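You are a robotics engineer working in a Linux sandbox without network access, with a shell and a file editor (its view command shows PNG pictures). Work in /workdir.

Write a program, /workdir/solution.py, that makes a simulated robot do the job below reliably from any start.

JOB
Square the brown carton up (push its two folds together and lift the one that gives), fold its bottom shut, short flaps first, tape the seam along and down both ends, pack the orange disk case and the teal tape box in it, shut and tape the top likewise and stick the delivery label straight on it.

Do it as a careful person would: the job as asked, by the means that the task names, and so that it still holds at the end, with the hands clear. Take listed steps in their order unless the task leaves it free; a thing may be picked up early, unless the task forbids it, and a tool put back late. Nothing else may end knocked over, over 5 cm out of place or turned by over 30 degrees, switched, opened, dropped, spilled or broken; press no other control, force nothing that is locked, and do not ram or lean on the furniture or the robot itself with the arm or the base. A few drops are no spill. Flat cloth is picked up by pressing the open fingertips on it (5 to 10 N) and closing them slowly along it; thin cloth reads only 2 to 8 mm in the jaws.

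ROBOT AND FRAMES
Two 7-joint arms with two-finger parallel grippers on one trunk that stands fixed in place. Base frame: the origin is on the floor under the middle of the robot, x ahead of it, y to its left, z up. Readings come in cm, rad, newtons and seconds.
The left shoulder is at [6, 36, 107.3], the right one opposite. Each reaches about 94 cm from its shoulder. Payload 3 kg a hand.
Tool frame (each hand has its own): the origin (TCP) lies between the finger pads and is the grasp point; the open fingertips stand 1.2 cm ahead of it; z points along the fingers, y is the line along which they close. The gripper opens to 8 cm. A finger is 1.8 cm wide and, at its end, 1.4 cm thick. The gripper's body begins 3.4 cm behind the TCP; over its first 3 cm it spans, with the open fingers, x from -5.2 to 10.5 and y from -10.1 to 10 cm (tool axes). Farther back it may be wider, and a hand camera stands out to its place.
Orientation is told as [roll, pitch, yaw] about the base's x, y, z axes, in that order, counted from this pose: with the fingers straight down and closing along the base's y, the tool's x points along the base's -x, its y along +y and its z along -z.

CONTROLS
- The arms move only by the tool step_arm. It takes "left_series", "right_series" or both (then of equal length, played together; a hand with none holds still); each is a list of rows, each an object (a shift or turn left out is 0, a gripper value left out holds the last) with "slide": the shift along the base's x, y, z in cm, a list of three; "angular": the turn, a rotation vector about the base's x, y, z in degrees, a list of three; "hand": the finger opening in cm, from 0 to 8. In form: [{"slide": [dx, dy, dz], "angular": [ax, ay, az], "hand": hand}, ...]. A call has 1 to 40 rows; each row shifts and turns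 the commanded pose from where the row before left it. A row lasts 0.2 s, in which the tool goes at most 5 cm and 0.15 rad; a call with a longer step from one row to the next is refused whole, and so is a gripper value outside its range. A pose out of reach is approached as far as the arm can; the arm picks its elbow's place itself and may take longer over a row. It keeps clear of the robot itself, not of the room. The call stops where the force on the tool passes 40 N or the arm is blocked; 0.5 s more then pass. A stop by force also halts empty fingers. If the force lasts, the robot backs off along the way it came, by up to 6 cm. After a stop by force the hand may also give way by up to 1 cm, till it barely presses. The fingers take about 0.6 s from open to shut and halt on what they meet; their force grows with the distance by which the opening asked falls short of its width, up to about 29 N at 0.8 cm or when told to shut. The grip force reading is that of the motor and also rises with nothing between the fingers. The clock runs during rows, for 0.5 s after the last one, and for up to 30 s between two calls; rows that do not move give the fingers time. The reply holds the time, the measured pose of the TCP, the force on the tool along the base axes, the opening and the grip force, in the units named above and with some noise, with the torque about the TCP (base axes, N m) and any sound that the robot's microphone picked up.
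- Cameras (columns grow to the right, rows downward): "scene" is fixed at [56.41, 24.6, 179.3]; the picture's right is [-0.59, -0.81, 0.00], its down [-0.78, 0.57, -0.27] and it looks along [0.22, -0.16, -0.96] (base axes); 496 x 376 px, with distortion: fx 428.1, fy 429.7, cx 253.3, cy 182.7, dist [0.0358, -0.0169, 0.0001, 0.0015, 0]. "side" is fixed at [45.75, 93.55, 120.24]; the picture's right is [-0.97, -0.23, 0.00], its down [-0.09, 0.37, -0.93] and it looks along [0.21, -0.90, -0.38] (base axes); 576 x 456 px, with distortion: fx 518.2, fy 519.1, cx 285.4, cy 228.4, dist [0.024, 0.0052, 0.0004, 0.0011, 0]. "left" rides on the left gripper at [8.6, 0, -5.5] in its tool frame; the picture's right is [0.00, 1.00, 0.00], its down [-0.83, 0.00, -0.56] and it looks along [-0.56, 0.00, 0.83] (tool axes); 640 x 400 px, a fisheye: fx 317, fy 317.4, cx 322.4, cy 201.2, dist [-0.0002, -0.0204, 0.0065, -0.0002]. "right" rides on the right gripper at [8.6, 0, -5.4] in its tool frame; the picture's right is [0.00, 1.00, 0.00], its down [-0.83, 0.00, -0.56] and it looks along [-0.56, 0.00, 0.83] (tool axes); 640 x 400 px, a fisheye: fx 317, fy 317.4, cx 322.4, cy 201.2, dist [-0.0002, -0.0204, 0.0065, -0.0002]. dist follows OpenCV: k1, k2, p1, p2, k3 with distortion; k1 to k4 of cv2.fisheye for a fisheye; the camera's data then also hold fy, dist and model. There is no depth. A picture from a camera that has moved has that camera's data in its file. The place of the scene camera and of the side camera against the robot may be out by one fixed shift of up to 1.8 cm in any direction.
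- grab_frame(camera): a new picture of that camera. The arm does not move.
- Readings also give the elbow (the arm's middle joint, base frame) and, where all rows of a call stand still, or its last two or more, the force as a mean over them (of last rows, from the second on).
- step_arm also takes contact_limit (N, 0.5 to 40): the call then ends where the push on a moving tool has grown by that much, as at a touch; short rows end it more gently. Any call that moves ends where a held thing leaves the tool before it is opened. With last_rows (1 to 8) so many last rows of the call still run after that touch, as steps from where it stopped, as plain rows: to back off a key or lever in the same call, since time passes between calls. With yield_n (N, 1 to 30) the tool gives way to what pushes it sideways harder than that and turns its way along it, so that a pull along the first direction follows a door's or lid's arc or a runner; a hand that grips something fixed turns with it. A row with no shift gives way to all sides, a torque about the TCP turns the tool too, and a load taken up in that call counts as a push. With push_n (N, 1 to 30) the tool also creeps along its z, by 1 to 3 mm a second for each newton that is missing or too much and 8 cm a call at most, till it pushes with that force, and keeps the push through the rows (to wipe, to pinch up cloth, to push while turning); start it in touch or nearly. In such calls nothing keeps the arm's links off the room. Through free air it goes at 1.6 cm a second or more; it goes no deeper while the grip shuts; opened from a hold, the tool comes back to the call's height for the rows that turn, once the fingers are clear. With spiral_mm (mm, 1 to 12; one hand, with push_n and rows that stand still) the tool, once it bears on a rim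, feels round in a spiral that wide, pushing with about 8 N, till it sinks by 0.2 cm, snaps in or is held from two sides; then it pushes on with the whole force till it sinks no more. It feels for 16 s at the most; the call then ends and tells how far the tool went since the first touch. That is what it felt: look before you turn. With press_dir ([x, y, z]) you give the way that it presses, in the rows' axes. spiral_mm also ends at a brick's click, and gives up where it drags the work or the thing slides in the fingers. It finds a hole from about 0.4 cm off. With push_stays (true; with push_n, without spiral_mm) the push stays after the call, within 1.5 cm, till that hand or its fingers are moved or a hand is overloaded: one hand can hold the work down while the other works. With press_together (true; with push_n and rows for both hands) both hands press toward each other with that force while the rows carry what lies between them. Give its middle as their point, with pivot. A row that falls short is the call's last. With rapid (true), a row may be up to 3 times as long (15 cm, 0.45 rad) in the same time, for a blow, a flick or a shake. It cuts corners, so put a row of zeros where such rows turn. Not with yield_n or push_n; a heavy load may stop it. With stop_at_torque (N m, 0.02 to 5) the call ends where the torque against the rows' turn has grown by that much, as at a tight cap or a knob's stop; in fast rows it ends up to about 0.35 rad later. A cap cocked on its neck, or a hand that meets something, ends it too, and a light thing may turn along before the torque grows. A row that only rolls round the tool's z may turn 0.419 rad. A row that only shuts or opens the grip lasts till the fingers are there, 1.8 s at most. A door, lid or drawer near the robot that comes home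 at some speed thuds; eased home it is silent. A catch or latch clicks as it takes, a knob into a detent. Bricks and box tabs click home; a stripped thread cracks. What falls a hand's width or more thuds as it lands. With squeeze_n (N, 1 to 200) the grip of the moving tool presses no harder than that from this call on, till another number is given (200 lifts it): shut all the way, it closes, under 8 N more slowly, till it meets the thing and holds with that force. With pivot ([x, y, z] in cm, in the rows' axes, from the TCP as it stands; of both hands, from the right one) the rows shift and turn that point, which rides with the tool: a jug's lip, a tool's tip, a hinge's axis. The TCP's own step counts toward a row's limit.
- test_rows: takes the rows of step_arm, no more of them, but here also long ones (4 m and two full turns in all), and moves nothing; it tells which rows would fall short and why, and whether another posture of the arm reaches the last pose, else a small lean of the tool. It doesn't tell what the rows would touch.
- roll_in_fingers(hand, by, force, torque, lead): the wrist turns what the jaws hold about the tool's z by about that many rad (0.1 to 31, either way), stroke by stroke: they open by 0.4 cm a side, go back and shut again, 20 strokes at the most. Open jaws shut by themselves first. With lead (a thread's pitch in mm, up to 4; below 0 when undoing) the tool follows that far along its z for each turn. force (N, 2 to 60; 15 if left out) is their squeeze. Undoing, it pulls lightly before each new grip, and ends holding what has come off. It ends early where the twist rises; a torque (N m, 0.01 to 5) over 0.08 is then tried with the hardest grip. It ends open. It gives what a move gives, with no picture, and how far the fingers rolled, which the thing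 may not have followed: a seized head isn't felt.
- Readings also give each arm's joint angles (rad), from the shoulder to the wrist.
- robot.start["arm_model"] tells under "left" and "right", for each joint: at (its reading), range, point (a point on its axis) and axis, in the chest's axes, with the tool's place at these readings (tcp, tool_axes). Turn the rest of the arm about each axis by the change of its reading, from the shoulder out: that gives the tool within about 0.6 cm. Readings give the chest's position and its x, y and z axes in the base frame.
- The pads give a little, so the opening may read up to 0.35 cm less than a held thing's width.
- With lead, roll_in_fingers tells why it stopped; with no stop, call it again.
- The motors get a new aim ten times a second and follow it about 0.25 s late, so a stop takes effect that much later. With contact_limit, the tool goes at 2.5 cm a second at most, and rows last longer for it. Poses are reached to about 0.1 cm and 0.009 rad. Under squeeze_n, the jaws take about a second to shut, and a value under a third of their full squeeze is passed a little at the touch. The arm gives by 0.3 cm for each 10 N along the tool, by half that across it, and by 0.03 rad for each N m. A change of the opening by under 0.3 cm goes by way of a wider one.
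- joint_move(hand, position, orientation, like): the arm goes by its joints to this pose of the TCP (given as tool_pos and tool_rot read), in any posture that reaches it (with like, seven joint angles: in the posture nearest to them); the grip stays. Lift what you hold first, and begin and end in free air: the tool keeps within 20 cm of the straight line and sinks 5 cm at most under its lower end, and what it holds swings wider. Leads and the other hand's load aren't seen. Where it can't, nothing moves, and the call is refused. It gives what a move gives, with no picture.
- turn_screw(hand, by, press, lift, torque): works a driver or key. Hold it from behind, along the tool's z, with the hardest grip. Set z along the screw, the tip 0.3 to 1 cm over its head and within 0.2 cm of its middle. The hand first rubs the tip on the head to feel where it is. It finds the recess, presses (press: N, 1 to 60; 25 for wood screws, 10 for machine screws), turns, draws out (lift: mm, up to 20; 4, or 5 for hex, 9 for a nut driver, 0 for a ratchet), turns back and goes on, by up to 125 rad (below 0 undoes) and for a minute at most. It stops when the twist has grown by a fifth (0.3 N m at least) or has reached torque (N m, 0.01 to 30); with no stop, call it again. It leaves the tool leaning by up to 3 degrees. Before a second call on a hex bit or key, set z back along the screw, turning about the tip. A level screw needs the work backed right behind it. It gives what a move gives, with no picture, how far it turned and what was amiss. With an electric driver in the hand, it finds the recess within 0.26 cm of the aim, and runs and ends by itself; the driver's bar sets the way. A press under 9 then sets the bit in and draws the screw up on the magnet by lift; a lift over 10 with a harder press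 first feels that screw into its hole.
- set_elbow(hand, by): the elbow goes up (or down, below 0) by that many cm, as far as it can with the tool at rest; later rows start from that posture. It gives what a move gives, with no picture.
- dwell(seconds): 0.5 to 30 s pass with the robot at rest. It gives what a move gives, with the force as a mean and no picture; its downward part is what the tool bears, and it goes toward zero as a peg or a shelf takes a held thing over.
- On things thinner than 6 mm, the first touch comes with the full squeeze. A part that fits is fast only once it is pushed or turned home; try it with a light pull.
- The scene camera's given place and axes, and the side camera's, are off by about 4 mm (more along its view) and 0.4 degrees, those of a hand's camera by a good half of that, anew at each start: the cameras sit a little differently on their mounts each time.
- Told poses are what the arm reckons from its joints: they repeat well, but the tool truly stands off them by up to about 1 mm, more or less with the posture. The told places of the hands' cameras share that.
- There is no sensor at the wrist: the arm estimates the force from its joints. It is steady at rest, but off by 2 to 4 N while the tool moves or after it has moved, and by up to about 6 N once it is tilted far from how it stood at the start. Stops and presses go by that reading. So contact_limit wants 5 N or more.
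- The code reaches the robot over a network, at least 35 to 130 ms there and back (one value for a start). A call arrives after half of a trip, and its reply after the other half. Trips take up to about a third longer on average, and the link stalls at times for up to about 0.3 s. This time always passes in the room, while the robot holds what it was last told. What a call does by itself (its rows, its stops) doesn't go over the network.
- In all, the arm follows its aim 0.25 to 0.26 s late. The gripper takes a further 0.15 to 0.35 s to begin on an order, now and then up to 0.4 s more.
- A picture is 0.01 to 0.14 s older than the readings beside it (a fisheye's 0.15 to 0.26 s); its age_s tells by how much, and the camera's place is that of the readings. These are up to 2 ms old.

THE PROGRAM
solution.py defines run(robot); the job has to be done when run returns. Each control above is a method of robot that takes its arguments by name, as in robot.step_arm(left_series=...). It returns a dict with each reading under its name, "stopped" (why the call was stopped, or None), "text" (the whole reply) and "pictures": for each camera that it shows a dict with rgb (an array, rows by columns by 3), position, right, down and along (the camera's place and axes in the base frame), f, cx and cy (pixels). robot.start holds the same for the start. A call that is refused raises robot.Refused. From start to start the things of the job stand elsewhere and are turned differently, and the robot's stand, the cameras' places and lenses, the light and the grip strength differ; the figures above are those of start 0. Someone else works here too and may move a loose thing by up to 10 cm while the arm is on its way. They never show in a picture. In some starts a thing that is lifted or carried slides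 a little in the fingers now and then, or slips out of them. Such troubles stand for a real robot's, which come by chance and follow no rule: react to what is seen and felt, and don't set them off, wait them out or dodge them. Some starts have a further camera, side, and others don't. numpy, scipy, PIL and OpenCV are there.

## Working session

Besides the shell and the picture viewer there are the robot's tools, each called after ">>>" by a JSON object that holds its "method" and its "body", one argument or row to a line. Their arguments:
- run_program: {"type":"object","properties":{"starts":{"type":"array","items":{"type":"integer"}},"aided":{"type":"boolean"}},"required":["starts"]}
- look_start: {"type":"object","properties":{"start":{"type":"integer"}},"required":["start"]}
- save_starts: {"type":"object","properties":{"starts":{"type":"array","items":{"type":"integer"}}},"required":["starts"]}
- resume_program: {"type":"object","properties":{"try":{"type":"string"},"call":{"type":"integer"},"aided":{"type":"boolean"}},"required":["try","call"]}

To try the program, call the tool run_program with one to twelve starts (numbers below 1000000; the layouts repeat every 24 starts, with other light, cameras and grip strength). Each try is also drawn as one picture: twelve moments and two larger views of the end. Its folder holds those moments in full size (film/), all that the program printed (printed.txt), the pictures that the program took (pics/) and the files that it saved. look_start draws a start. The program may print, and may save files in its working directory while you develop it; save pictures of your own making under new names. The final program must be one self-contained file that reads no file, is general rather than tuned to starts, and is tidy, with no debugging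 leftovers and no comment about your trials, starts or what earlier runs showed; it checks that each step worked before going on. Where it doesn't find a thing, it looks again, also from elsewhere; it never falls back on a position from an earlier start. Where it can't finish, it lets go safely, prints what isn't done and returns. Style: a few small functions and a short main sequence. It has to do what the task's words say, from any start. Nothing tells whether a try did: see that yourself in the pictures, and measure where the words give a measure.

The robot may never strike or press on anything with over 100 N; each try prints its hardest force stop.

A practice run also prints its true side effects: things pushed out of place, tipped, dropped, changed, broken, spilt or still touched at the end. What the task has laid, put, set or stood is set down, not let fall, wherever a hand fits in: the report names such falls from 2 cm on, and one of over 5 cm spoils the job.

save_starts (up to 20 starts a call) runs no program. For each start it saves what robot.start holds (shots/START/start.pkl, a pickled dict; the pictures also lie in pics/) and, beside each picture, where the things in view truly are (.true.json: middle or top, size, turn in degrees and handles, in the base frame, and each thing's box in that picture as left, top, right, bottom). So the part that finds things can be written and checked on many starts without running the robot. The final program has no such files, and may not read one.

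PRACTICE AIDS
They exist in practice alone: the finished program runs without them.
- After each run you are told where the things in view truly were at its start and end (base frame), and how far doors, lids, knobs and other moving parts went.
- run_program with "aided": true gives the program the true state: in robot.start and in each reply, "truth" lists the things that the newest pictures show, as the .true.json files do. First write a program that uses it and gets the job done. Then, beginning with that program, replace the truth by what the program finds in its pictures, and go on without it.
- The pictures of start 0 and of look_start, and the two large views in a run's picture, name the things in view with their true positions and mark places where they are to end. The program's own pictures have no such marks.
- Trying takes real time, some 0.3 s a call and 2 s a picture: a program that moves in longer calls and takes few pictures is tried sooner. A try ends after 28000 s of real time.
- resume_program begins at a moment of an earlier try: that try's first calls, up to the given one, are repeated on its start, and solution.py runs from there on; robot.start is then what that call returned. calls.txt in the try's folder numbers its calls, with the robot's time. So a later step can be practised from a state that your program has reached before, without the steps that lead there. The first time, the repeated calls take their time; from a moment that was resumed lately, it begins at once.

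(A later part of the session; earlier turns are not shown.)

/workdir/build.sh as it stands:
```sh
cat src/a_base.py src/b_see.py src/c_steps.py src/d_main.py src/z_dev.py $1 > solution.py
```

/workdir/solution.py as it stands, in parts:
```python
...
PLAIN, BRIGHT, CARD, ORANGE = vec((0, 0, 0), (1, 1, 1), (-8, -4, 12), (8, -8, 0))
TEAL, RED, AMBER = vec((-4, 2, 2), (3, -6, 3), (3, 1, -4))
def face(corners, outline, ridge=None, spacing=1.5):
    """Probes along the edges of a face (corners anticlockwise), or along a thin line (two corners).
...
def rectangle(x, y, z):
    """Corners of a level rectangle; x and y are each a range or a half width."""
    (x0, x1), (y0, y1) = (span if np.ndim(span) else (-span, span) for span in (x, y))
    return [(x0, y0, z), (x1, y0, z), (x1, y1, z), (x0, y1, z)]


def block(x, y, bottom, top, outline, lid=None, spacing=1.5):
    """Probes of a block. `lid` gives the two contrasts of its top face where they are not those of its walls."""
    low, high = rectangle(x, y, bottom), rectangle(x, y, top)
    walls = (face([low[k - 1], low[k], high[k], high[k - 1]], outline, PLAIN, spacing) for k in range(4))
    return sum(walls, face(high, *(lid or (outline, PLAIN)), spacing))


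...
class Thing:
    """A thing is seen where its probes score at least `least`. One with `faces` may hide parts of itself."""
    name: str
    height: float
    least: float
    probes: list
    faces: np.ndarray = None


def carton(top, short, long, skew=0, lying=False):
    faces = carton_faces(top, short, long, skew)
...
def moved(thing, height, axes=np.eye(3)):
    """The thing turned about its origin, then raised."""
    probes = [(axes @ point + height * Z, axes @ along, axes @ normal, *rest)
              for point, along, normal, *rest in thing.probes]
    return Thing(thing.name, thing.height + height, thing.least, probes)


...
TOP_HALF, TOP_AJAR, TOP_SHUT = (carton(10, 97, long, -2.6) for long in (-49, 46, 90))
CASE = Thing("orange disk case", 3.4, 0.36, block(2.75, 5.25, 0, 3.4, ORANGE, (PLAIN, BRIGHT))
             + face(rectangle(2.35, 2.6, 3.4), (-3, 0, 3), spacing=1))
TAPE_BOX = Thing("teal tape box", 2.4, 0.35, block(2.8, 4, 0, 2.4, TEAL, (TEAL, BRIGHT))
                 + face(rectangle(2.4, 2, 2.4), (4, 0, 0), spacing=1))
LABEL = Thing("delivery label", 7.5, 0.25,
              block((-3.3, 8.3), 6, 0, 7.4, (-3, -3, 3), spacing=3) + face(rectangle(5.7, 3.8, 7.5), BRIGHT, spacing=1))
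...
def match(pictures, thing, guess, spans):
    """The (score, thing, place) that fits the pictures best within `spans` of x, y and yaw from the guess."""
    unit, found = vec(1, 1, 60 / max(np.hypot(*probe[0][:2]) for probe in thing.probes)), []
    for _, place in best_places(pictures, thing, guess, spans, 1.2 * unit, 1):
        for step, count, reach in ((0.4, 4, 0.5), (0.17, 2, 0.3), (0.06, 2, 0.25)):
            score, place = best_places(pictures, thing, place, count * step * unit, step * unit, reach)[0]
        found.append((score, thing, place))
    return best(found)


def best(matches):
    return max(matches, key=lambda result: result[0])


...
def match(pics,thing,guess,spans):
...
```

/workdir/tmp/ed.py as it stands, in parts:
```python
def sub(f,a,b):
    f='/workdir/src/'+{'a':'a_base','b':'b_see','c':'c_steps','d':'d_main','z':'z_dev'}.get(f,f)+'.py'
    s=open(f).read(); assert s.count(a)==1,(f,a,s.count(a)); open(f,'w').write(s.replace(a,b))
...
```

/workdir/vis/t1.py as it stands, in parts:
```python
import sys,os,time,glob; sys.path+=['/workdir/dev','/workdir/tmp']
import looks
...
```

```bash
cd /workdir && cat src/c_steps.py && cat tmp/ed.py && cat vis/ends.py
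```

```text
# ---------------------------------------------------------------- moving things about

def take(arms, side, thing, place, home, offset, axes, width, force):
    """Grip a thing at `offset` in its frame, and note where it belongs."""
    def pose(height, opening=None):
        return place.pose(offset + Z * height, axes, opening)

    arms.move(side, pose(16, 8), pose(5))
    last_look(arms, side, thing, place)
    arms.move(side, pose(0), step=0.5, contact_limit=10)
    if abs(arms.grip(side, force) - width) > 0.5:
        arms.release(side, 8)
        raise Failed(f"the fingers missed the {thing.name}")
    arms.homes[side] = home.pose(offset, axes)


def put_back(arms, side):
    """Take what a hand holds home, lower it till it touches and let go."""
    point, axes, _ = arms.homes[side]
    arms.move(side, (vec(min(point[0], 68), point[1], TABLE + 28), axes, None), (point + 12 * Z, axes, None),
              step=3, turn=6)
    arms.move(side, (point + 2.5 * Z, axes, None), step=2)
    arms.move(side, (point - 0.2 * Z, axes, None), step=0.4, contact_limit=8)
    arms.release(side, min(arms.read(side, "opening") + 3.5, 8))
    arms.move(side, arms.shifted(side, Z * 3), arms.shifted(side, Z * 14), step=2)


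def back_off(arms):
    """After a mishap: lift both hands, and put back what they hold."""
    for side in (RIGHT, LEFT):
        with suppress(Failed):
            arms.move(side, arms.shifted(side, Z * np.clip(TABLE + 32 - arms.aim[side][0][2], 3, 14)), step=1.5)
    for side in filter(arms.holds, NAMES):
        with suppress(Failed):
            put_back(arms, side)
    arms.homes.clear()


def slide(arms, thing, start, goal, heading=0):
    """Press the fingertips on a thing and take it to the goal; there, small circles let it turn easily."""
    def pose(place, height):
        return place.pose(facing @ vec(-1, aside, height), facing @ hand(0, 0, 15), opening, TIP_CAMERA_SIDE)

    def circling(share):
        angle = 360 * circles * share
        return Place(goal.x + 1.5 * sin(angle), goal.y + 1.5 * (cos(angle) - 1), start.toward(goal, share).yaw)

    if thing is FLAT:
        side, opening, aside, facing, per_circle = RIGHT, 8, -3, np.eye(3), 10
    else:
        side, opening, aside, facing, per_circle = LEFT, 2.5, 0, rot(Z, heading - start.yaw), 20
    circles = round(abs(goal.yaw - start.yaw) / per_circle + 0.3)
    make_room(arms, -side, goal)
    arms.move(side, pose(start, 17), pose(start, 2 * thing.height + 1))
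    if not arms.move(side, pose(start, thing.height - 0.6), step=0.3, contact_limit=6):
        raise Failed("the fingertips met nothing")
    low = arms.aim[side][0][2] - pose(start, 0)[0][2] - 0.4
    way = [start, start, *map(circling, np.linspace(0, 1, 10 * circles + 2)), goal, goal]
    arms.move(side, *[pose(place, low) for place in way], step=1.2)
    arms.move(side, pose(goal, 20))


def carry(arms, box, goal, half, rolls, heights):
    """Hug the carton between both hands, roll it away from the robot and set it down at the goal."""
    def pose(side, place, roll, height, gap, opening=None):
        dip = 15 - 35 * roll / 180
        axes = rot(Y, roll) @ hand(-90 * side, (dip - 90) * side)
        return place.pose(vec(0, side * (half + gap + 0.9 * abs(sin(dip))), height), axes, opening, TIP)

    (first, last), (take, put) = rolls, heights
    top = 18 if last != first else take + 1
    opening = 7 if first % 180 == 0 else 5
    arms.both(pose, (box, first, 30, 10, opening), (box, first, take + 7, 3), (box, first, take, 1.5))
    arms.both(pose, (box, first, take, -0.25), step=0.5)
    way = [(box.toward(goal, share), first + (last - first) * share, top, -0.25) for share in np.linspace(0, 1, 31)]
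    arms.both(pose, *way, (goal, last, put + 1, -0.25), step=2)
    arms.both(pose, (goal, last, put - 0.05, -0.25), (goal, last, put, 1), step=0.4)
    arms.both(pose, (goal, last, put + 7, 4), (goal, last, 30, 10))


def turn_box(arms, box, goal):
    """Pinch the top of a long flap and turn the standing carton."""
    def pose(place, height, opening=None):
        return place.pose(vec(0, -7.675, 22.8 + height), hand(180), opening)

    make_room(arms, LEFT, box)
    arms.move(RIGHT, pose(box, 10, 5), pose(box, 0))
    if arms.grip(RIGHT, 200) < 0.15:
        raise Failed("the fingers missed the flap")
    arms.homes[RIGHT] = pose(box, 0)
    arms.move(RIGHT, pose(box, 2.5), step=0.6)
    arms.move(RIGHT, *[pose(box.toward(goal, share), 2.5) for share in np.linspace(0, 1, 16)])
    arms.move(RIGHT, pose(goal, 0), step=0.6)
    arms.release(RIGHT, 4)
    arms.move(RIGHT, pose(goal, 10))


# ---------------------------------------------------------------- folding

def square_up(arms, flat):
    """Push the two folds together, lift the right one and hold it far past square, as it springs back."""
    def pose(side, angle, gap, rise=0, opening=None):
        if side == LEFT:
            y = 18 + gap + np.interp(angle, [71, 110, 130], [0, 4.6, 17])
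            z, tilt = np.interp(angle, [16, 50, 110, 130], [0.42, 0.75, 0.75, 16]), np.interp(angle, [16, 50], [11, 20])
        else:
            y, z, tilt = -3 - 15 * cos(angle) - gap, 0.42 + 15 * sin(angle), np.interp(angle, [45, 100], [15, 0])
        return flat.pose(vec(0, y, z + rise), hand(-90 * side, -tilt * side), opening, TIP_FAR_SIDE)

    arms.both(pose, (2, 2, 20, 5), (2, 2, 1))
    arms.both(pose, (2, 1.5), (2, -0.65), step=0.4)
    arms.both(pose, (4, -0.65), (6, -0.65), (10, -0.65), (16, -0.6), step=0.4)
    arms.both(pose, *[(angle, -0.15) for angle in range(20, 136, 5)], step=2)
    arms.call("dwell", seconds=13)
    arms.move(RIGHT, *[pose(RIGHT, angle, 0, max(0, 10.5 - angle / 10)) for angle in range(130, 89, -5)], step=1.5)
    arms.move(RIGHT, arms.shifted(RIGHT, Z * 12))


def at_short_flap(box, hinge, side, inward, height, opening=8, aside=0):
    """The left hand serves the near or left flap, the right hand the other, each with its inner finger."""
    axes = hand(-90 * side, -25 * side, 0 if side == LEFT else 15)
    if box.yaw < -45:
        axes, aside = hand(90, 12), 0
    finger = TIP + Y * (opening / 2 + 0.7) * np.sign(axes[0, 1] * side)
    return box.pose(vec(side * (inward - 10.675), side * aside, hinge + height), axes, opening, finger)


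def fold_short_flaps(arms, box, hinge, spread):
    """Fold both short flaps in, far past shut, so that they stay down."""
    def pose(side, *step):
        return at_short_flap(box, hinge, side, *step)

    outside, height = (-6.3, 4) if spread else (-3.5, 6)
    arms.both(pose, (outside, 15, 0, 14), (outside, 12, 0), (outside, height, 0))
    arms.both(pose, (-2.3, 5.6), (-0.9, 6), (0.6, 5.8), (2, 5), (2.4, 3.3), (2.4, 0.5), (2.2, -3), (1.6, -3.6),
              step=0.7)
    arms.call("dwell", seconds=5)
    arms.both(pose, (2.2, -3), (2.4, 3), (2.4, 13), (2.4, 15, 8, 10), step=2)


def fold_long_flaps(arms, box, hinge, spread):
    """Fold both long flaps down onto the short ones, and hold them a while so that they spring back less."""
    def pose(side, angle, gap=0):
        tilt = np.interp(angle, [-45, 20], [60, 40])
        off = 0.175 + 0.9 * abs(cos(tilt + angle)) + gap
        y, z = 7.675 - 5.2 * sin(angle) + off * cos(angle), hinge + 5.2 * cos(angle) + off * sin(angle)
        return box.pose(vec(0, side * y, z), hand(-90 * side, -tilt * side), None, TIP)

    def beside(side, height):
        return box.pose(vec(0, side * 17, hinge + height), hand(-90 * side, -55 * side), 7, TIP)

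    arms.both(beside, (14,), (4,))
    arms.both(pose, *[(angle,) for angle in range(-50 if spread else -20, 91, 10)], step=1.2)
    arms.call("dwell", seconds=6)
    arms.both(pose, (70, 1), (45, 2), step=2)
    arms.both(beside, (13,))


def hold_shut(arms, box, hinge):
    """Shut the sprung long flaps with the left hand's two fingers, following their arcs, and hold them."""
    def pose(height, opening):
        return box.pose(vec(-8.3, 0, hinge + height), hand(0, 0, 15), opening, TIP_CAMERA_SIDE)

    arms.move(LEFT, pose(14, 8), pose(5.5, 8))
    for angle in (45, 55, 67, 80):
        opening = 2 * (7.675 - 5.8 * sin(angle)) + 0.3 * cos(angle)
        arms.move(LEFT, pose(5.8 * cos(angle) + 0.2, opening), step=0.3)
    arms.move(LEFT, pose(-0.5, None), step=0.3)


def spread_flaps(arms, box):
    """Bend the top flaps outward so that a hand fits in."""
    def long(side, angle, rise=0, inward=0, opening=None):
        offset = vec(0, side * (7.5 + 5.3 * sin(angle) - inward), 9.9 + 5.3 * cos(angle) + rise)
        return box.pose(offset, hand(-90 * side, -20 * side), opening, TIP_CAMERA_SIDE)

    def short(side, *step):
        return at_short_flap(box, 9.5, side, *step)

    arms.both(long, (0, 9, 0, 7), (0, 4, 1.7), (0, 0, 1.7))
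    arms.both(long, *[(angle,) for angle in range(0, 101, 10)], step=1.5)
    arms.both(long, (70, 2, 1), (45, 6, 1), (45, 12))
    arms.both(short, (2.2, 16, 8, 10), (2.2, 11), (2.2, 5.3))
    arms.both(short, (0, 5.3, 3.6), *[(0.9 - 5.3 * sin(a), 5.3 * cos(a), 3.6) for a in range(12, 53, 10)], step=1)
    arms.both(short, (-0.5, 6, 3.6), (0, 11, 3.6), (0, 15, 3.6, 18))


# ---------------------------------------------------------------- taping

TAIL = 4.1


def run_tape(arms, box, top):
    """Roll the gun up the far end, along the seam and down the near end, and cut there."""
    def roll(*way, **options):
        return arms.move(RIGHT, *[roller(*step) for step in way], **options)

    def roller(x, z, lean, y=0):
        gun = rot(Y, 90 - lean) @ rot(X, 90)
        return box.pose(vec(x, y, top + z) - gun @ to_roller, gun @ hand())

    def on_flap(y, height):
        return box.pose(vec(0, y, top + height), hand(-90, -45), 8, TIP_CAMERA_SIDE)

    wall, to_roller = 12.1, vec(17.65, -3.5, -0.2)
    roll((wall + 1.5, 2, 0, -15), (wall + 1.5, -2, 0), (wall + 1, -TAIL, 0), step=3, turn=6)
    roll((wall - 1.5, -TAIL, 0), (wall - 2.4, -0.9, 0), step=0.5)
    arms.heard = ""
    roll((wall - 0.5, -0.9, 0), (11.8, 0.8, 0), (11.2, 1.7, 0), (10.2, 1.9, 0), step=0.6)
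    if not roll((10.2, 0, 0), step=0.1, contact_limit=7):
        raise Failed("the roller did not meet the flaps")
    to_roller[0] += arms.aim[RIGHT][0][2] - roller(10.2, 1.25, 0)[0][2]
    roll((10.2, 0.9, 0), (4.5, 0.9, 0), step=0.6)
    arms.move(LEFT, arms.shifted(LEFT, Z * 2), arms.shifted(LEFT, Z * 4 + Y * 16, 8), on_flap(12, 5), on_flap(5.5, 2))
    arms.move(LEFT, on_flap(5.5, -0.45), step=0.4)
    roll((0, 0.85, 10), (-7, 0.7, 25), (-10.4, 0.65, 30), step=0.8)
    roll((-11.3, 1.2, 35), (-13, 0.5, 55), (-13, -0.9, 68), step=0.8)
    roll((0.8 - wall, -0.9, 68), step=0.4)
    torn = "snap" in arms.heard
    roll((1 - wall, -TAIL, 68), step=0.4)
    arms.heard = ""
    for lean in (42, 36, 30, 24):
        roll((0.6 - wall, -TAIL, lean), step=0.4, turn=3)
        if "snap" in arms.heard:
            break
    roll((-wall - 3, -TAIL, lean), (-wall - 4, 8, 30), (-wall, 12, 10, -22), step=2.5)
    arms.move(LEFT, on_flap(5.5, 2), on_flap(14, 14), step=2)
    if torn:
        raise Failed("the tape tore on the way")


def take_gun(arms, gun, home):
    take(arms, RIGHT, GUN, gun, home, vec(1, 0, 3.1), hand(), 2.2, 200)
    arms.move(RIGHT, arms.shifted(RIGHT, Z * 10), step=3)


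def tape_seam(arms, box, top, gun, home):
    take_gun(arms, gun, home)
    arms.move(RIGHT, Place(box.x + 3, box.y - 35).pose(Z * 15, hand()), step=3)
    hold_shut(arms, box, top - 0.2)
    run_tape(arms, box, top)


def roll_gun(arms, lying, gun, spot):
    """Take a fallen gun to the spot and roll it there about its handle, so far that it drops onto its next side."""
    def pose(roll, height, back=0):
        return spot.pose(vec(-2.7, 0, height), hand(0, roll), None, Z * back)

    roll, width = {GUN_ROLL_UP: (-50, 3.4), GUN_ON_BACK: (75, 2.2), GUN_ROLL_DOWN: (50, 3.4)}[lying]
    low = 0.7 + 10.2 * sin(abs(roll)) - 3.4 * cos(roll)
    take(arms, RIGHT, lying, gun, spot, vec(-2.7, 0, lying.height - 0.2), hand(), width, 200)
    arms.move(RIGHT, arms.shifted(RIGHT, Z * 10), pose(0, 13), pose(roll, 13), step=3)
    arms.move(RIGHT, pose(roll, low), step=0.5, contact_limit=8)
    arms.release(RIGHT, 6)
    arms.move(RIGHT, pose(roll, low + 0.5, 10), step=1)
    arms.move(RIGHT, pose(roll / 2, 24, 5))


# ---------------------------------------------------------------- packing and labelling

def put_in(arms, item, place, box, floor):
    """Set an item down in the middle of the carton, on what is `floor` high there."""
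    axes, grasp = hand(-90, 22), item.height - 0.6
    make_room(arms, RIGHT, Place(box.x, box.y - 3))
    take(arms, LEFT, item, place, place, Z * grasp, axes, 5.5, 25)
    arms.move(LEFT, place.pose(Z * 21, axes), box.pose(vec(0, 1, 21), axes), box.pose(vec(0, 1, 17), axes))
    arms.move(LEFT, box.pose(vec(0, 1, floor + grasp + 0.1), axes), step=0.5, contact_limit=7)
    arms.release(LEFT, 7)
    arms.move(LEFT, box.pose(vec(0, 1, 14), axes), step=1.5)
    arms.move(LEFT, box.pose(vec(0, 1, 21), axes), box.pose(vec(-4, 10, 25), axes))


def peel_label(arms, side, label):
    """Lift the end that stands out from the feeder on the lower finger, pinch it and peel the label off."""
    def pose(x, height, opening=None):
        return label.pose(vec(x - 5.7, 0, 7.5 + height), hand(-90 * side, 0, 45), opening, TIP)

    arms.move(side, pose(-5, 18, 8), pose(-2, 8))
    last_look(arms, side, LABEL, label)
    arms.move(side, pose(-2, 7, 2.8), pose(-2, 0), step=1.5)
    arms.move(side, pose(1.9, 0), step=0.5)
    arms.move(side, pose(2.1, 1.9), step=0.3)
    arms.grip(side, 200)
    arms.move(side, pose(2.4, 3.5), pose(4.5, 8), pose(2, 11), step=0.5)
    arms.move(side, pose(-4, 16))


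def stick_label(arms, side, box):
    """Lay the label along one long flap, slip the finger out from under it and press it down all over."""
    def lay(x, height, opening=0):
        finger = TIP - Y * side * opening / 2
        return box.pose(vec(x - 5.7, 3.6 * side, 10 + height), hand(-90 * side, 0, 40), opening, finger)

    def press(x, height, opening):
        return box.pose(vec(x, 3.6 * side, 10 + height), hand(), opening, TIP)

    arms.move(side, lay(5.5, 13), lay(5.5, 9))
    arms.move(side, lay(5.3, 8), lay(3, 5), lay(2.2, 2.8), step=0.5)
    arms.move(side, lay(2.2, 0.8), step=0.2, contact_limit=8)
    low = arms.aim[side][0][2] - lay(0, 0)[0][2]
    arms.move(side, *[lay(2.2, low, opening / 2) for opening in range(1, 7)], step=0.3)
    arms.move(side, lay(-1.5, low, 3), step=0.3)
    arms.move(side, lay(-3, 9, 3), press(0, 8, 4))
    for opening in (4, 1):
        for x in np.linspace(4.7, -4.7, 6):
            arms.move(side, press(x, 1, opening), press(x, 0.5, opening), step=2)
            arms.move(side, press(x, -0.35, opening), *[press(x, -0.35, opening)] * 2, press(x, 1, opening), step=0.3)
    arms.release(side, 8)
    arms.move(side, press(0, 15, 8))
def sub(f,a,b):
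    f='/workdir/src/'+{'a':'a_base','b':'b_see','c':'c_steps','d':'d_main','z':'z_dev'}.get(f,f)+'.py'
    s=open(f).read(); assert s.count(a)==1,(f,a,s.count(a)); open(f,'w').write(s.replace(a,b))
import re
def repl(f,name,new):
    f='/workdir/src/'+{'a':'a_base','b':'b_see','c':'c_steps','d':'d_main','z':'z_dev'}[f]+'.py'; s=open(f).read()
    m=re.search(rf'^def {name}\(.*?(?=^\n\n\S|\Z)',s,re.S|re.M); new=new.lstrip('\n')
    open(f,'w').write(s[:m.start()]+new+s[m.end()+(0 if new else 2):])
import sys; sys.path+=['/workdir/vis']
from t1 import *
ims=[]
for f in sys.argv[1:]:
    pics,ex=load(f); box=Place(**ex['found']); top=ex['top']
    for p in pics:
        sg=np.sign(p.position[0]-box.x)
        g=lattice(sg*10.85,np.arange(-8,8,.08),top-np.arange(-.5,10.5,.08))[0].transpose(1,0,2)
        pts=vec(box.x,box.y,75)+g@rot(Z,box.yaw).T
        c=p.colours((pts-p.position)@p.axes.T); im=np.clip((np.exp(c)-20)*1.5,0,255).astype('u1')[...,::-1].copy()
        r=c[...,0]-c[...,2]; d=r[:,88:112].mean(1)-np.r_[r[:,30:50].T,r[:,150:170].T].mean(0)
        print(f[5:],'far' if sg>0 else 'near',' '.join(f'{v:.2f}' for v in d[12:110:6]))
        for k in range(0,11): cv2.line(im,(0,int((k+.5)/.08)),(14 if k%5==0 else 6,int((k+.5)/.08)),(255,255,255))
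        cv2.putText(im,f[5:].replace('start','').replace('.pkl','')+(' far' if sg>0 else ' near'),(3,132),0,.4,(0,255,255)); ims.append(im)
looks.sheet('tmp/o.png',ims,6,1)
```

```bash
cd /workdir && cat > tmp/e1.py <<'EOF'
import sys; sys.path+=['/workdir/tmp']
from ed import *
sub('b','''    faces: np.ndarray = None

''','''    faces: np.ndarray = None
    upside_down: "Thing" = None

''')
sub('b','''    return Thing(thing.name, thing.height + height, thing.least, probes)
''','''    upside_down = thing.upside_down and moved(thing.upside_down, height, axes)
    return Thing(thing.name, thing.height + height, thing.least, probes, upside_down=upside_down)


def boxed_item(name, half_width, half_length, height, colour, top_face, sticker, sticker_colour):
    """A small coloured box with a sticker on top; its underside is bare."""
    bare = Thing(name, height, 0.38, block(half_width, half_length, 0, height, colour, (colour, BRIGHT)))
    probes = block(half_width, half_length, 0, height, colour, (top_face, BRIGHT))
    probes += face(rectangle(*sticker, height), sticker_colour, spacing=1)
    return Thing(name, height, 0.36, probes, upside_down=bare)
''')
sub('b','''CASE = Thing("orange disk case", 3.4, 0.36, block(2.75, 5.25, 0, 3.4, ORANGE, (PLAIN, BRIGHT))
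             + face(rectangle(2.35, 2.6, 3.4), (-3, 0, 3), spacing=1))
TAPE_BOX = Thing("teal tape box", 2.4, 0.35, block(2.8, 4, 0, 2.4, TEAL, (TEAL, BRIGHT))
                 + face(rectangle(2.4, 2, 2.4), (4, 0, 0), spacing=1))
''','''CASE = boxed_item("orange disk case", 2.75, 5.25, 3.4, ORANGE, PLAIN, (2.35, 2.6), (-3, 0, 3))
TAPE_BOX = boxed_item("teal tape box", 2.8, 4, 2.4, TEAL, TEAL, (2.4, 2), (4, 0, 0))
''')
sub('b','''        found.append((score, thing, place))
    return best(found)
''','''        found.append((score, thing, place))
    if thing.upside_down and best(found)[0] < thing.least:
        score, _, place = match(pictures, thing.upside_down, guess, spans)
        if score > thing.upside_down.least:
            return score, thing, place
    return best(found)
''')
EOF
python3 tmp/e1.py && sh build.sh ex/i1.py && echo 'DROPS={CASE:[5],TAPE_BOX:[18,14,10,3]}' >> solution.py && python3 -c "import solution" && rm -f looks.txt moves.txt; cat tmp/sc.sh; sh tmp/sc.sh TAPE_BOX runs/051_*; cat runs/060_start56/printed.txt | head -50
```

```text
k=$1; shift; for d in "$@"; do echo -n "[${d#runs/*_start}] "; grep -E "^[0-9]+ #[0-9]+ $k " $d/looks.txt | sed -E 's/.* s([0-9]\.[0-9]+).*/\1/' | sed 's/0\.//' | tr '\n' ' '; done; echo
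[48] 69 69 74 75 75 75 74 74 79 [49] 70 70 74 74 74 74 74 80 [50] 67 67 76 76 76 76 76 79 [51] 71 70 68 66 72 71 72 70 71 78 [52] 72 72 75 76 76 74 75 76 79 [53] 70 69 74 74 73 73 73 78 [54] 67 67 72 [55] 73 72 77 77 77 77 77 80 [56] 73 73 76 77 76 76 76 80 [57] 76 76 76 76 76 76 76 78 [58] 70 70 73 73 72 73 76 75 75 75 77 [59] 73 72 76 77 76 76 77 80 
  found #8 CASE 59.9 34.0 90
  found #12 TAPE_BOX 60.1 23.5 91
  found #16 CASE 59.9 33.9 90
  found #20 TAPE_BOX 60.1 23.5 91
 drop orange disk case 22 [-2.9 22.8 21. ]
put_in: dropped
   at #28 []
  inside False
  found #50 CASE 62.0 16.1 69
  found #54 TAPE_BOX 60.1 23.7 89
  found #58 TAPE_BOX 60.1 23.7 89
  found #67 TAPE_BOX 59.8 34.0 90
  found #71 CASE 61.7 17.2 70
  found #80 CASE 61.7 21.9 69
  found #89 CASE 59.9 23.4 89
 drop orange disk case 16 [-2.7 15.7 21. ]
put_in: dropped
   at #97 []
  inside False
  found #115 CASE 61.1 16.8 70
  found #119 TAPE_BOX 59.8 34.0 90
  found #123 TAPE_BOX 59.8 34.0 89
  found #127 CASE 61.1 16.8 70
  found #136 CASE 61.1 21.7 69
  found #145 CASE 59.7 23.4 89
 drop orange disk case 12 [-2.1 12.  21. ]
put_in: dropped
   at #153 []
  inside False
  found #171 CASE 61.8 12.7 58
  found #175 TAPE_BOX 59.8 34.0 90
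  found #179 TAPE_BOX 59.8 34.0 90
  found #183 CASE 61.8 12.6 58
  found #192 CASE 61.8 21.9 57
  found #201 CASE 60.0 23.7 90
 drop orange disk case 5 [-0.6  4.7 21. ]
put_in: dropped
   at #209 []
   REACH take_pictures 404 ['left hand out of reach, approached as far as the arm can: row 1 (row 1: the arm is stretched; short by 1.1 cm and 0.0 rad)']
  inside False
  found #231 CASE 61.5 18.5 -10
  found #235 TAPE_BOX 59.8 34.0 90
  found #239 TAPE_BOX 59.8 34.0 90
  found #243 CASE 61.5 18.4 -10
  found #252 CASE 61.4 22.2 170
  found #262 CASE 60.0 23.6 92
put_in: the orange disk case has moved
   at #266 ['put_in:1109', 'put_in:745', 'take:489']
  inside False
   REACH take_pictures 404 ['left hand out of reach, approached as far as the arm can: row 16 (row 16: the arm is stretched; short by 1.5 cm and 0.0 rad)']
```

>>> {"method": "resume_program", "body": {
  "try": "051_start56",
  "call": 181
}}

```text
start 56: the program ran to its end; ended at 557 s after 78 calls; force stops 0; side effects: delivery drive was dropped, not set down; picture: runs/061_start56/film.png
truly, at the start (base frame, cm): brown carton middle [74.1, -16.2, 75.2], turned -81.0 degrees; orange disk case middle [61.3, 18.7, 76.7], turned 106.0 degrees; brown carton inside top [69.9, -16.8, 82.8], turned -81.0 degrees; teal tape box middle [73.9, 11.1, 76.2], turned 3.0 degrees; delivery label middle [89.8, 8.0, 82.5], turned -88.0 degrees; brown carton back bottom flap middle [67.8, -32.3, 76.1], turned to 0.0 degrees (shut 90.0, open 0.0); brown carton right bottom flap middle [68.7, -35.2, 75.4], turned to -0.0 degrees (shut 90.0, open 0.0); brown carton front bottom flap middle [65.5, -17.5, 75.2], turned to 0.0 degrees (shut 90.0, open 0.0); brown carton left bottom flap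 middle [65.5, -14.4, 75.8], turned to 0.0 degrees (shut 90.0, open 0.0); brown carton back wall middle [76.4, -31.0, 76.1], turned to 178.0 degrees (shut 90.0, open 0.0); brown carton left wall middle [73.6, -13.2, 75.8], turned to 2.0 degrees (shut 90.0, open 0.0); red tape gun middle [71.4, -48.9, 77.9], turned -6.0 degrees; brown carton back top flap middle [84.9, -29.7, 76.1], turned to 0.0 degrees (shut 90.0, open 0.0); brown carton front top flap middle [82.6, -14.8, 75.2], turned to 0.0 degrees (shut 90.0, open 0.0); brown carton left top flap middle [81.8, -11.9, 75.8], turned to 0.0 degrees (shut 90.0, open 0.0)
truly, at the end (base frame, cm): brown carton middle [65.6, -15.2, 80.0], turned 179.0 degrees; orange disk case middle [65.2, -5.3, 80.4], turned 8.0 degrees; brown carton inside top [65.8, -7.6, 75.8], turned 179.0 degrees; teal tape box middle [60.0, 23.6, 76.2], turned -88.0 degrees; delivery label middle [89.8, 8.0, 82.5], turned -88.0 degrees; brown carton front top flap middle [65.5, -18.0, 87.4], turned to -46.8 degrees (shut 90.0, open 0.0); brown carton right top flap middle [53.2, -7.4, 87.9], turned to -24.8 degrees (shut 90.0, open 0.0); brown carton back top flap middle [65.4, 3.0, 87.3], turned to -49.7 degrees (shut 90.0, open 0.0); brown carton right wall middle [54.8, -7.3, 80.0], turned to 87.4 degrees (shut 90.0, open 0.0); brown carton back wall middle [65.3, 0.1, 80.0], turned to 92.6 degrees (shut 90.0, open 0.0)
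truly, parts that move: brown carton back bottom flap turns from 90 (shut) to 0 (open) degrees: 0 at the start, 0 to 90.3 on the way, 90.2 at the end; brown carton right bottom flap turns from 90 (shut) to 0 (open) degrees: -0 at the start, -0 to 96.8 on the way, 96.8 at the end; brown carton front bottom flap turns from 90 (shut) to 0 (open) degrees: 0 at the start, 0 to 90.4 on the way, 90.4 at the end; brown carton left bottom flap turns from 90 (shut) to 0 (open) degrees: 0 at the start, 0 to 96.3 on the way, 96.3 at the end; brown carton back wall turns from 90 (shut) to 0 (open) degrees: 178 at the start, 92.6 to 178 on the way, 92.6 at the end; brown carton left wall turns from 90 (shut) to 0 (open) degrees: 2 at the start, 2 to 87.4 on the way, 87.4 at the end; brown carton back top flap turns from 90 (shut) to 0 (open) degrees: 0 at the start, -49.7 to 0 on the way, -49.7 at the end; brown carton front top flap turns from 90 (shut) to 0 (open) degrees: 0 at the start, -47.6 to 0 on the way, -46.8 at the end
  found #8 CASE 59.9 33.9 90
  found #12 TAPE_BOX 60.1 23.5 91
  found #16 CASE 59.9 34.0 90
  found #20 TAPE_BOX 60.1 23.5 91
 drop orange disk case 5 [-0.5  4.6 21. ]
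put_in: dropped
   at #28 []
   REACH take_pictures 416 ['left hand out of reach, approached as far as the arm can: row 1 (row 1: the arm is stretched; short by 1.1 cm and 0.0 rad)']
  inside False
   REACH take_pictures 416 ['left hand out of reach, approached as far as the arm can: row 16 (row 16: the arm is stretched; short by 1.3 cm and 0.0 rad)']
   REACH take_pictures 416 ['left hand out of reach, approached as far as the arm can: row 13 (row 13: the arm is stretched; short by 2.0 cm and 0.0 rad)']
   REACH take_pictures 416 ['left hand out of reach, approached as far as the arm can: row 16 (row 16: the arm is stretched; short by 1.4 cm and 0.0 rad)']
FAILED the orange disk case is not to be seen
```

View /workdir/runs/061_start56/film.png

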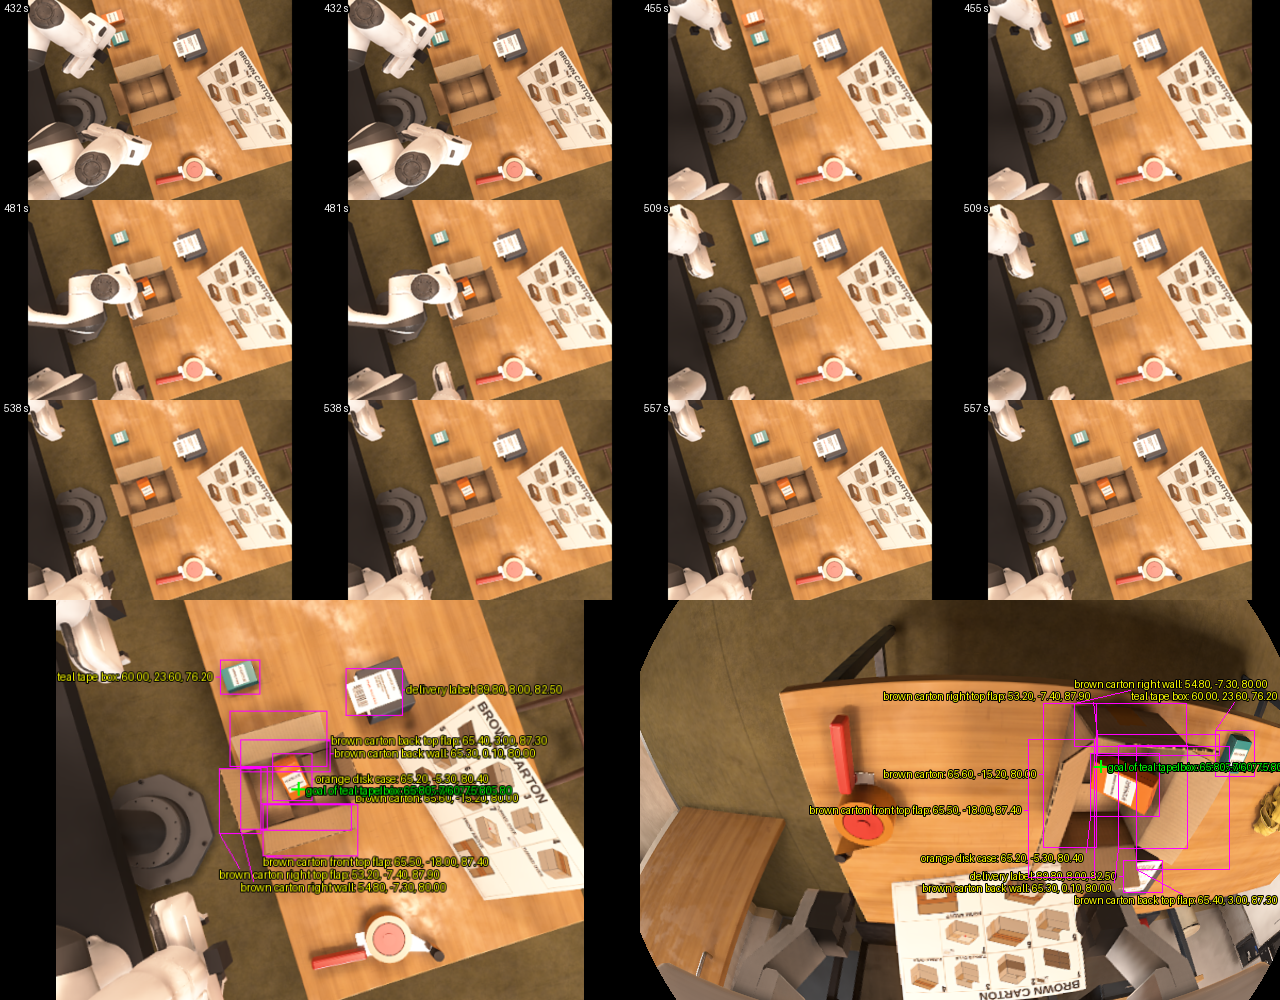

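```bash
cd /workdir && sh build.sh ex/i1.py && echo 'DROPS={CASE:[22,16,12,5],TAPE_BOX:[18,14,10,7]}' >> solution.py && python3 -c "import solution" && rm -f looks.txt moves.txt
```

```text
(no output)
```

>>> {"method": "resume_program", "body": {
  "try": "051_start56",
  "call": 181
}}

```text
start 56: the program ran to its end; ended at 1178 s after 483 calls; force stops 0; side effects: none; picture: runs/062_start56/film.png
truly, at the start (base frame, cm): brown carton middle [74.1, -16.2, 75.2], turned -81.0 degrees; orange disk case middle [61.3, 18.7, 76.7], turned 106.0 degrees; brown carton inside top [69.9, -16.8, 82.8], turned -81.0 degrees; teal tape box middle [73.9, 11.1, 76.2], turned 3.0 degrees; delivery label middle [89.8, 8.0, 82.5], turned -88.0 degrees; brown carton back bottom flap middle [67.8, -32.3, 76.1], turned to 0.0 degrees (shut 90.0, open 0.0); brown carton right bottom flap middle [68.7, -35.2, 75.4], turned to -0.0 degrees (shut 90.0, open 0.0); brown carton front bottom flap middle [65.5, -17.5, 75.2], turned to 0.0 degrees (shut 90.0, open 0.0); brown carton left bottom flap middle [65.5, -14.4, 75.8], turned to 0.0 degrees (shut 90.0, open 0.0); brown carton back wall middle [76.4, -31.0, 76.1], turned to 178.0 degrees (shut 90.0, open 0.0); brown carton left wall middle [73.6, -13.2, 75.8], turned to 2.0 degrees (shut 90.0, open 0.0); red tape gun middle [71.4, -48.9, 77.9], turned -6.0 degrees; brown carton back top flap middle [84.9, -29.7, 76.1], turned to 0.0 degrees (shut 90.0, open 0.0); brown carton front top flap middle [82.6, -14.8, 75.2], turned to 0.0 degrees (shut 90.0, open 0.0); brown carton left top flap middle [81.8, -11.9, 75.8], turned to 0.0 degrees (shut 90.0, open 0.0)
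truly, at the end (base frame, cm): brown carton middle [65.5, -14.9, 80.0], turned 179.0 degrees; orange disk case middle [65.4, -5.6, 77.3], turned 179.0 degrees; teal tape box middle [65.4, -6.3, 80.2], turned 0.0 degrees; delivery label middle [89.8, 8.0, 82.5], turned -88.0 degrees; brown carton right top flap middle [53.0, -7.2, 87.9], turned to -24.9 degrees (shut 90.0, open 0.0); brown carton back top flap middle [65.0, 3.4, 87.3], turned to -49.7 degrees (shut 90.0, open 0.0); brown carton front top flap middle [65.5, -17.7, 87.4], turned to -47.3 degrees (shut 90.0, open 0.0); brown carton left top flap middle [77.4, -7.3, 88.0], turned to -21.9 degrees (shut 90.0, open 0.0); brown carton right wall middle [54.6, -7.1, 80.0], turned to 87.4 degrees (shut 90.0, open 0.0); brown carton back wall middle [65.0, 0.4, 80.0], turned to 92.6 degrees (shut 90.0, open 0.0); brown carton right bottom flap middle [58.4, -7.0, 76.0], turned to 96.6 degrees (shut 90.0, open 0.0); brown carton left wall middle [76.0, -7.3, 80.0], turned to 87.4 degrees (shut 90.0, open 0.0); brown carton back bottom flap middle [65.0, -3.4, 75.2], turned to 90.2 degrees (shut 90.0, open 0.0); brown carton front bottom flap middle [65.6, -11.1, 75.2], turned to 90.3 degrees (shut 90.0, open 0.0); brown carton left bottom flap middle [72.1, -7.5, 75.6], turned to 90.0 degrees (shut 90.0, open 0.0); red tape gun middle [71.4, -48.8, 77.9], turned -6.0 degrees
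truly, parts that move: brown carton back bottom flap turns from 90 (shut) to 0 (open) degrees: 0 at the start, 0 to 90.3 on the way, 90.2 at the end; brown carton right bottom flap turns from 90 (shut) to 0 (open) degrees: -0 at the start, -0 to 96.8 on the way, 96.6 at the end; brown carton front bottom flap turns from 90 (shut) to 0 (open) degrees: 0 at the start, 0 to 90.4 on the way, 90.3 at the end; brown carton left bottom flap turns from 90 (shut) to 0 (open) degrees: 0 at the start, 0 to 96.3 on the way, 90 at the end; brown carton back wall turns from 90 (shut) to 0 (open) degrees: 178 at the start, 92.6 to 178 on the way, 92.6 at the end; brown carton left wall turns from 90 (shut) to 0 (open) degrees: 2 at the start, 2 to 87.4 on the way, 87.4 at the end; brown carton back top flap turns from 90 (shut) to 0 (open) degrees: 0 at the start, -49.8 to 0 on the way, -49.7 at the end; brown carton front top flap turns from 90 (shut) to 0 (open) degrees: 0 at the start, -47.6 to 0 on the way, -47.3 at the end
  found #8 CASE 59.9 33.9 89
  found #12 TAPE_BOX 60.1 23.5 91
  found #16 CASE 59.9 33.9 90
  found #20 TAPE_BOX 60.0 23.5 91
 drop orange disk case 22 [-2.9 22.8 21. ]
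put_in: dropped
   at #28 []
  inside False
  found #50 CASE 60.9 17.0 85
  found #54 TAPE_BOX 60.0 23.5 92
  found #58 TAPE_BOX 60.0 23.5 92
  found #67 TAPE_BOX 59.8 33.8 90
  found #71 CASE 60.1 18.1 93
  found #80 CASE 60.0 21.8 90
  found #89 CASE 60.1 23.4 90
 drop orange disk case 16 [-2.6 15.7 21. ]
put_in: dropped
   at #97 []
  inside False
  found #115 CASE 61.4 16.6 70
  found #119 TAPE_BOX 59.9 33.8 91
  found #123 TAPE_BOX 59.8 33.8 90
  found #127 CASE 61.4 16.6 70
  found #136 CASE 61.4 22.0 69
  found #145 CASE 59.9 23.5 90
 drop orange disk case 12 [-2. 12. 21.]
put_in: dropped
   at #153 []
  inside False
  found #171 CASE 61.8 13.1 59
  found #175 TAPE_BOX 59.9 33.8 90
  found #179 TAPE_BOX 59.9 33.8 91
  found #183 CASE 61.8 13.1 59
  found #192 CASE 61.8 21.9 58
  found #201 CASE 59.9 23.5 89
 drop orange disk case 5 [-0.7  4.7 21. ]
put_in: dropped
   at #209 []
   REACH take_pictures 416 ['left hand out of reach, approached as far as the arm can: row 1 (row 1: the arm is stretched; short by 1.2 cm and 0.0 rad)']
  inside False
  found #231 CASE 61.4 18.8 -10
  found #235 TAPE_BOX 59.8 33.8 90
  found #239 TAPE_BOX 59.8 33.8 91
  found #243 CASE 61.4 18.8 -10
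  found #252 CASE 61.3 22.0 170
  found #262 CASE 60.1 23.7 91
  inside True
  found #285 TAPE_BOX 59.8 33.8 90
  found #289 TAPE_BOX 59.8 33.8 90
  found #298 TAPE_BOX 60.0 23.8 91
 drop teal tape box 18 [-3.3 19.8 21. ]
put_in: dropped
   at #306 []
  inside False
  found #320 TAPE_BOX 60.6 20.1 81
  found #324 TAPE_BOX 60.7 20.1 82
  found #333 TAPE_BOX 59.8 23.6 89
 drop teal tape box 14 [-2.1 12.2 21. ]
put_in: dropped
   at #341 []
  inside False
  found #359 TAPE_BOX 61.8 11.8 55
  found #363 TAPE_BOX 61.8 11.8 55
  found #372 TAPE_BOX 61.7 21.5 56
  found #381 TAPE_BOX 60.1 23.8 88
 drop teal tape box 10 [-1.3  8.5 21. ]
put_in: dropped
   at #389 []
  inside False
  found #403 TAPE_BOX 63.5 22.2 105
  found #407 TAPE_BOX 63.6 22.2 105
  found #416 TAPE_BOX 60.1 23.7 91
 drop teal tape box 7 [-1.3  8.5 21. ]
put_in: dropped
   at #424 []
  inside False
  found #442 TAPE_BOX 63.7 17.5 140
  found #446 TAPE_BOX 63.7 17.5 140
  found #455 TAPE_BOX 63.6 21.6 139
  found #464 TAPE_BOX 59.9 23.4 91
  inside True
```

```bash
cd /workdir && python3 vis/ends.py runs/051_*/ends*.pkl | head -50; cat src/a_base.py src/b_see.py src/c_steps.py src/d_main.py > solution.py; awk 'length>120{print FILENAME": "FNR": "length}' solution.py; wc -l solution.py; python3 -c "import solution"; ls
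```

```text
051_start48/ends1.pkl near 0.60 0.60 0.59 0.58 0.57 0.59 0.57 0.57 0.57 0.57 0.57 0.43 0.00 -0.00 -0.01 -0.00 -0.01
051_start48/ends2.pkl far 0.52 0.57 0.51 0.51 0.48 0.47 0.47 0.47 0.46 0.46 0.46 0.45 0.35 0.12 0.01 0.00 0.01
051_start48/ends3.pkl near 0.60 0.56 0.54 0.54 0.53 0.53 0.50 0.50 0.49 0.49 0.51 0.50 0.49 0.51 0.50 0.48 0.50
051_start48/ends4.pkl far 0.37 0.47 0.57 0.50 0.48 0.45 0.45 0.43 0.43 0.42 0.41 0.41 0.40 0.39 0.37 0.35 0.34
051_start49/ends1.pkl near 0.65 0.63 0.61 0.63 0.58 0.59 0.58 0.57 0.56 0.59 0.55 0.27 0.00 0.00 -0.02 -0.01 -0.00
051_start49/ends2.pkl far 0.49 0.55 0.53 0.51 0.50 0.49 0.50 0.50 0.48 0.47 0.47 0.46 0.40 0.22 0.07 0.02 0.01
051_start49/ends3.pkl near 0.58 0.59 0.57 0.56 0.58 0.55 0.55 0.52 0.52 0.52 0.53 0.52 0.51 0.52 0.50 0.51 0.50
051_start49/ends4.pkl far 0.30 0.19 0.57 0.55 0.51 0.49 0.48 0.48 0.47 0.45 0.46 0.45 0.45 0.45 0.44 0.44 0.44
051_start50/ends1.pkl near 0.71 0.60 0.57 0.54 0.53 0.53 0.52 0.53 0.51 0.51 0.50 0.50 0.08 -0.01 -0.01 -0.01 -0.02
051_start50/ends2.pkl far 0.57 0.51 0.52 0.52 0.48 0.48 0.50 0.50 0.49 0.51 0.51 0.43 0.17 0.02 0.00 0.01 -0.00
051_start50/ends3.pkl near 0.51 0.49 0.49 0.47 0.47 0.46 0.47 0.45 0.49 0.51 0.49 0.49 0.50 0.49 0.50 0.49 0.48
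051_start50/ends4.pkl far 0.53 0.60 0.53 0.49 0.48 0.50 0.50 0.51 0.49 0.50 0.48 0.47 0.47 0.46 0.43 0.42 0.40
051_start51/ends1.pkl near 0.68 0.64 0.63 0.62 0.61 0.60 0.60 0.58 0.58 0.56 0.56 0.51 0.02 -0.00 -0.00 -0.00 -0.01
051_start51/ends2.pkl far 0.30 0.59 0.53 0.52 0.51 0.51 0.51 0.51 0.51 0.50 0.49 0.51 0.51 0.42 0.16 0.01 0.00
051_start51/ends3.pkl near 0.64 0.54 0.52 0.52 0.52 0.50 0.50 0.49 0.47 0.47 0.47 0.47 0.47 0.45 0.47 0.49 0.47
051_start51/ends4.pkl far 0.50 0.48 0.57 0.51 0.49 0.47 0.48 0.46 0.45 0.46 0.45 0.46 0.45 0.44 0.44 0.42 0.40
051_start52/ends1.pkl near 0.72 0.62 0.60 0.60 0.57 0.55 0.55 0.55 0.54 0.55 0.54 0.52 0.04 -0.01 -0.01 -0.01 -0.01
051_start52/ends2.pkl far 0.50 0.49 0.43 0.47 0.45 0.44 0.47 0.48 0.45 0.47 0.47 0.46 0.39 0.20 0.05 0.01 0.01
051_start52/ends3.pkl near 0.59 0.55 0.53 0.51 0.52 0.51 0.50 0.49 0.48 0.49 0.49 0.52 0.50 0.51 0.49 0.51 0.53
051_start52/ends4.pkl far 0.46 0.47 0.60 0.51 0.47 0.45 0.45 0.45 0.43 0.43 0.43 0.41 0.44 0.44 0.39 0.38 0.36
051_start53/ends1.pkl near 0.79 0.64 0.62 0.61 0.60 0.57 0.58 0.56 0.55 0.57 0.55 0.54 0.07 0.01 -0.01 -0.01 -0.01
051_start53/ends2.pkl far 0.50 0.59 0.52 0.51 0.50 0.49 0.49 0.48 0.48 0.46 0.46 0.47 0.39 0.15 0.01 0.00 0.01
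051_start53/ends3.pkl near 0.64 0.59 0.57 0.55 0.54 0.54 0.54 0.53 0.53 0.54 0.55 0.53 0.51 0.54 0.54 0.53 0.52
051_start53/ends4.pkl far 0.46 0.48 0.60 0.51 0.48 0.46 0.45 0.45 0.44 0.44 0.43 0.43 0.43 0.42 0.40 0.38 0.37
051_start55/ends1.pkl near 0.75 0.61 0.57 0.57 0.56 0.57 0.55 0.52 0.53 0.53 0.53 0.54 0.10 0.00 0.01 0.03 0.01
051_start55/ends2.pkl far 0.32 0.59 0.62 0.59 0.57 0.56 0.57 0.57 0.55 0.53 0.53 0.55 0.55 0.48 0.20 0.02 0.01
051_start55/ends3.pkl near 0.61 0.59 0.55 0.55 0.55 0.55 0.53 0.50 0.48 0.51 0.50 0.48 0.49 0.48 0.48 0.46 0.47
051_start55/ends4.pkl far 0.30 0.43 0.49 0.58 0.52 0.52 0.50 0.50 0.50 0.50 0.50 0.49 0.48 0.48 0.47 0.47 0.45
051_start56/ends1.pkl near 0.71 0.58 0.57 0.56 0.55 0.54 0.53 0.52 0.52 0.51 0.50 0.51 0.16 0.01 -0.00 -0.01 -0.01
051_start56/ends2.pkl far 0.63 0.53 0.50 0.49 0.48 0.49 0.49 0.48 0.48 0.49 0.45 0.18 0.02 0.01 0.02 0.01 0.01
051_start56/ends3.pkl near 0.60 0.55 0.52 0.52 0.52 0.51 0.51 0.51 0.52 0.53 0.53 0.51 0.51 0.52 0.51 0.51 0.49
051_start56/ends4.pkl far 0.57 0.58 0.54 0.52 0.50 0.50 0.50 0.49 0.49 0.48 0.49 0.48 0.46 0.44 0.43 0.41 0.40
051_start57/ends1.pkl near 0.70 0.62 0.56 0.57 0.56 0.56 0.54 0.57 0.55 0.55 0.54 0.50 0.06 -0.01 -0.01 0.00 -0.02
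051_start57/ends2.pkl far 0.57 0.57 0.52 0.50 0.50 0.48 0.48 0.50 0.48 0.48 0.47 0.43 0.25 0.05 0.00 0.00 0.01
051_start57/ends3.pkl near 0.61 0.58 0.55 0.50 0.53 0.53 0.52 0.49 0.53 0.53 0.52 0.53 0.53 0.48 0.50 0.51 0.50
051_start57/ends4.pkl far 0.48 0.59 0.51 0.49 0.47 0.46 0.45 0.45 0.44 0.44 0.43 0.42 0.42 0.40 0.38 0.37 0.35
051_start58/ends1.pkl near 0.66 0.58 0.55 0.54 0.53 0.54 0.53 0.53 0.53 0.50 0.50 0.49 0.04 -0.00 -0.01 -0.01 -0.01
051_start58/ends2.pkl far 0.45 0.60 0.53 0.46 0.44 0.44 0.43 0.43 0.43 0.40 0.41 0.42 0.36 0.19 0.03 -0.01 0.00
051_start58/ends3.pkl near 0.51 0.49 0.48 0.47 0.46 0.46 0.46 0.44 0.44 0.43 0.43 0.46 0.45 0.47 0.44 0.44 0.43
051_start58/ends4.pkl far 0.52 0.60 0.60 0.50 0.46 0.43 0.42 0.42 0.42 0.42 0.41 0.41 0.41 0.39 0.37 0.36 0.34
051_start59/ends1.pkl near 0.60 0.60 0.60 0.57 0.55 0.56 0.55 0.55 0.55 0.52 0.52 0.41 0.01 0.00 0.00 0.01 -0.01
051_start59/ends2.pkl far 0.45 0.60 0.56 0.54 0.54 0.53 0.53 0.53 0.53 0.52 0.52 0.53 0.46 0.22 0.04 0.01 0.02
051_start59/ends3.pkl near 0.57 0.51 0.52 0.49 0.50 0.50 0.48 0.48 0.46 0.44 0.46 0.44 0.41 0.44 0.44 0.42 0.42
051_start59/ends4.pkl far 0.52 0.58 0.51 0.49 0.48 0.47 0.48 0.46 0.46 0.45 0.45 0.45 0.44 0.42 0.41 0.38 0.37
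1016 solution.py
build.sh
dev
ex
pics
runs
shots
solution.py
src
start0
tmp
vis
```

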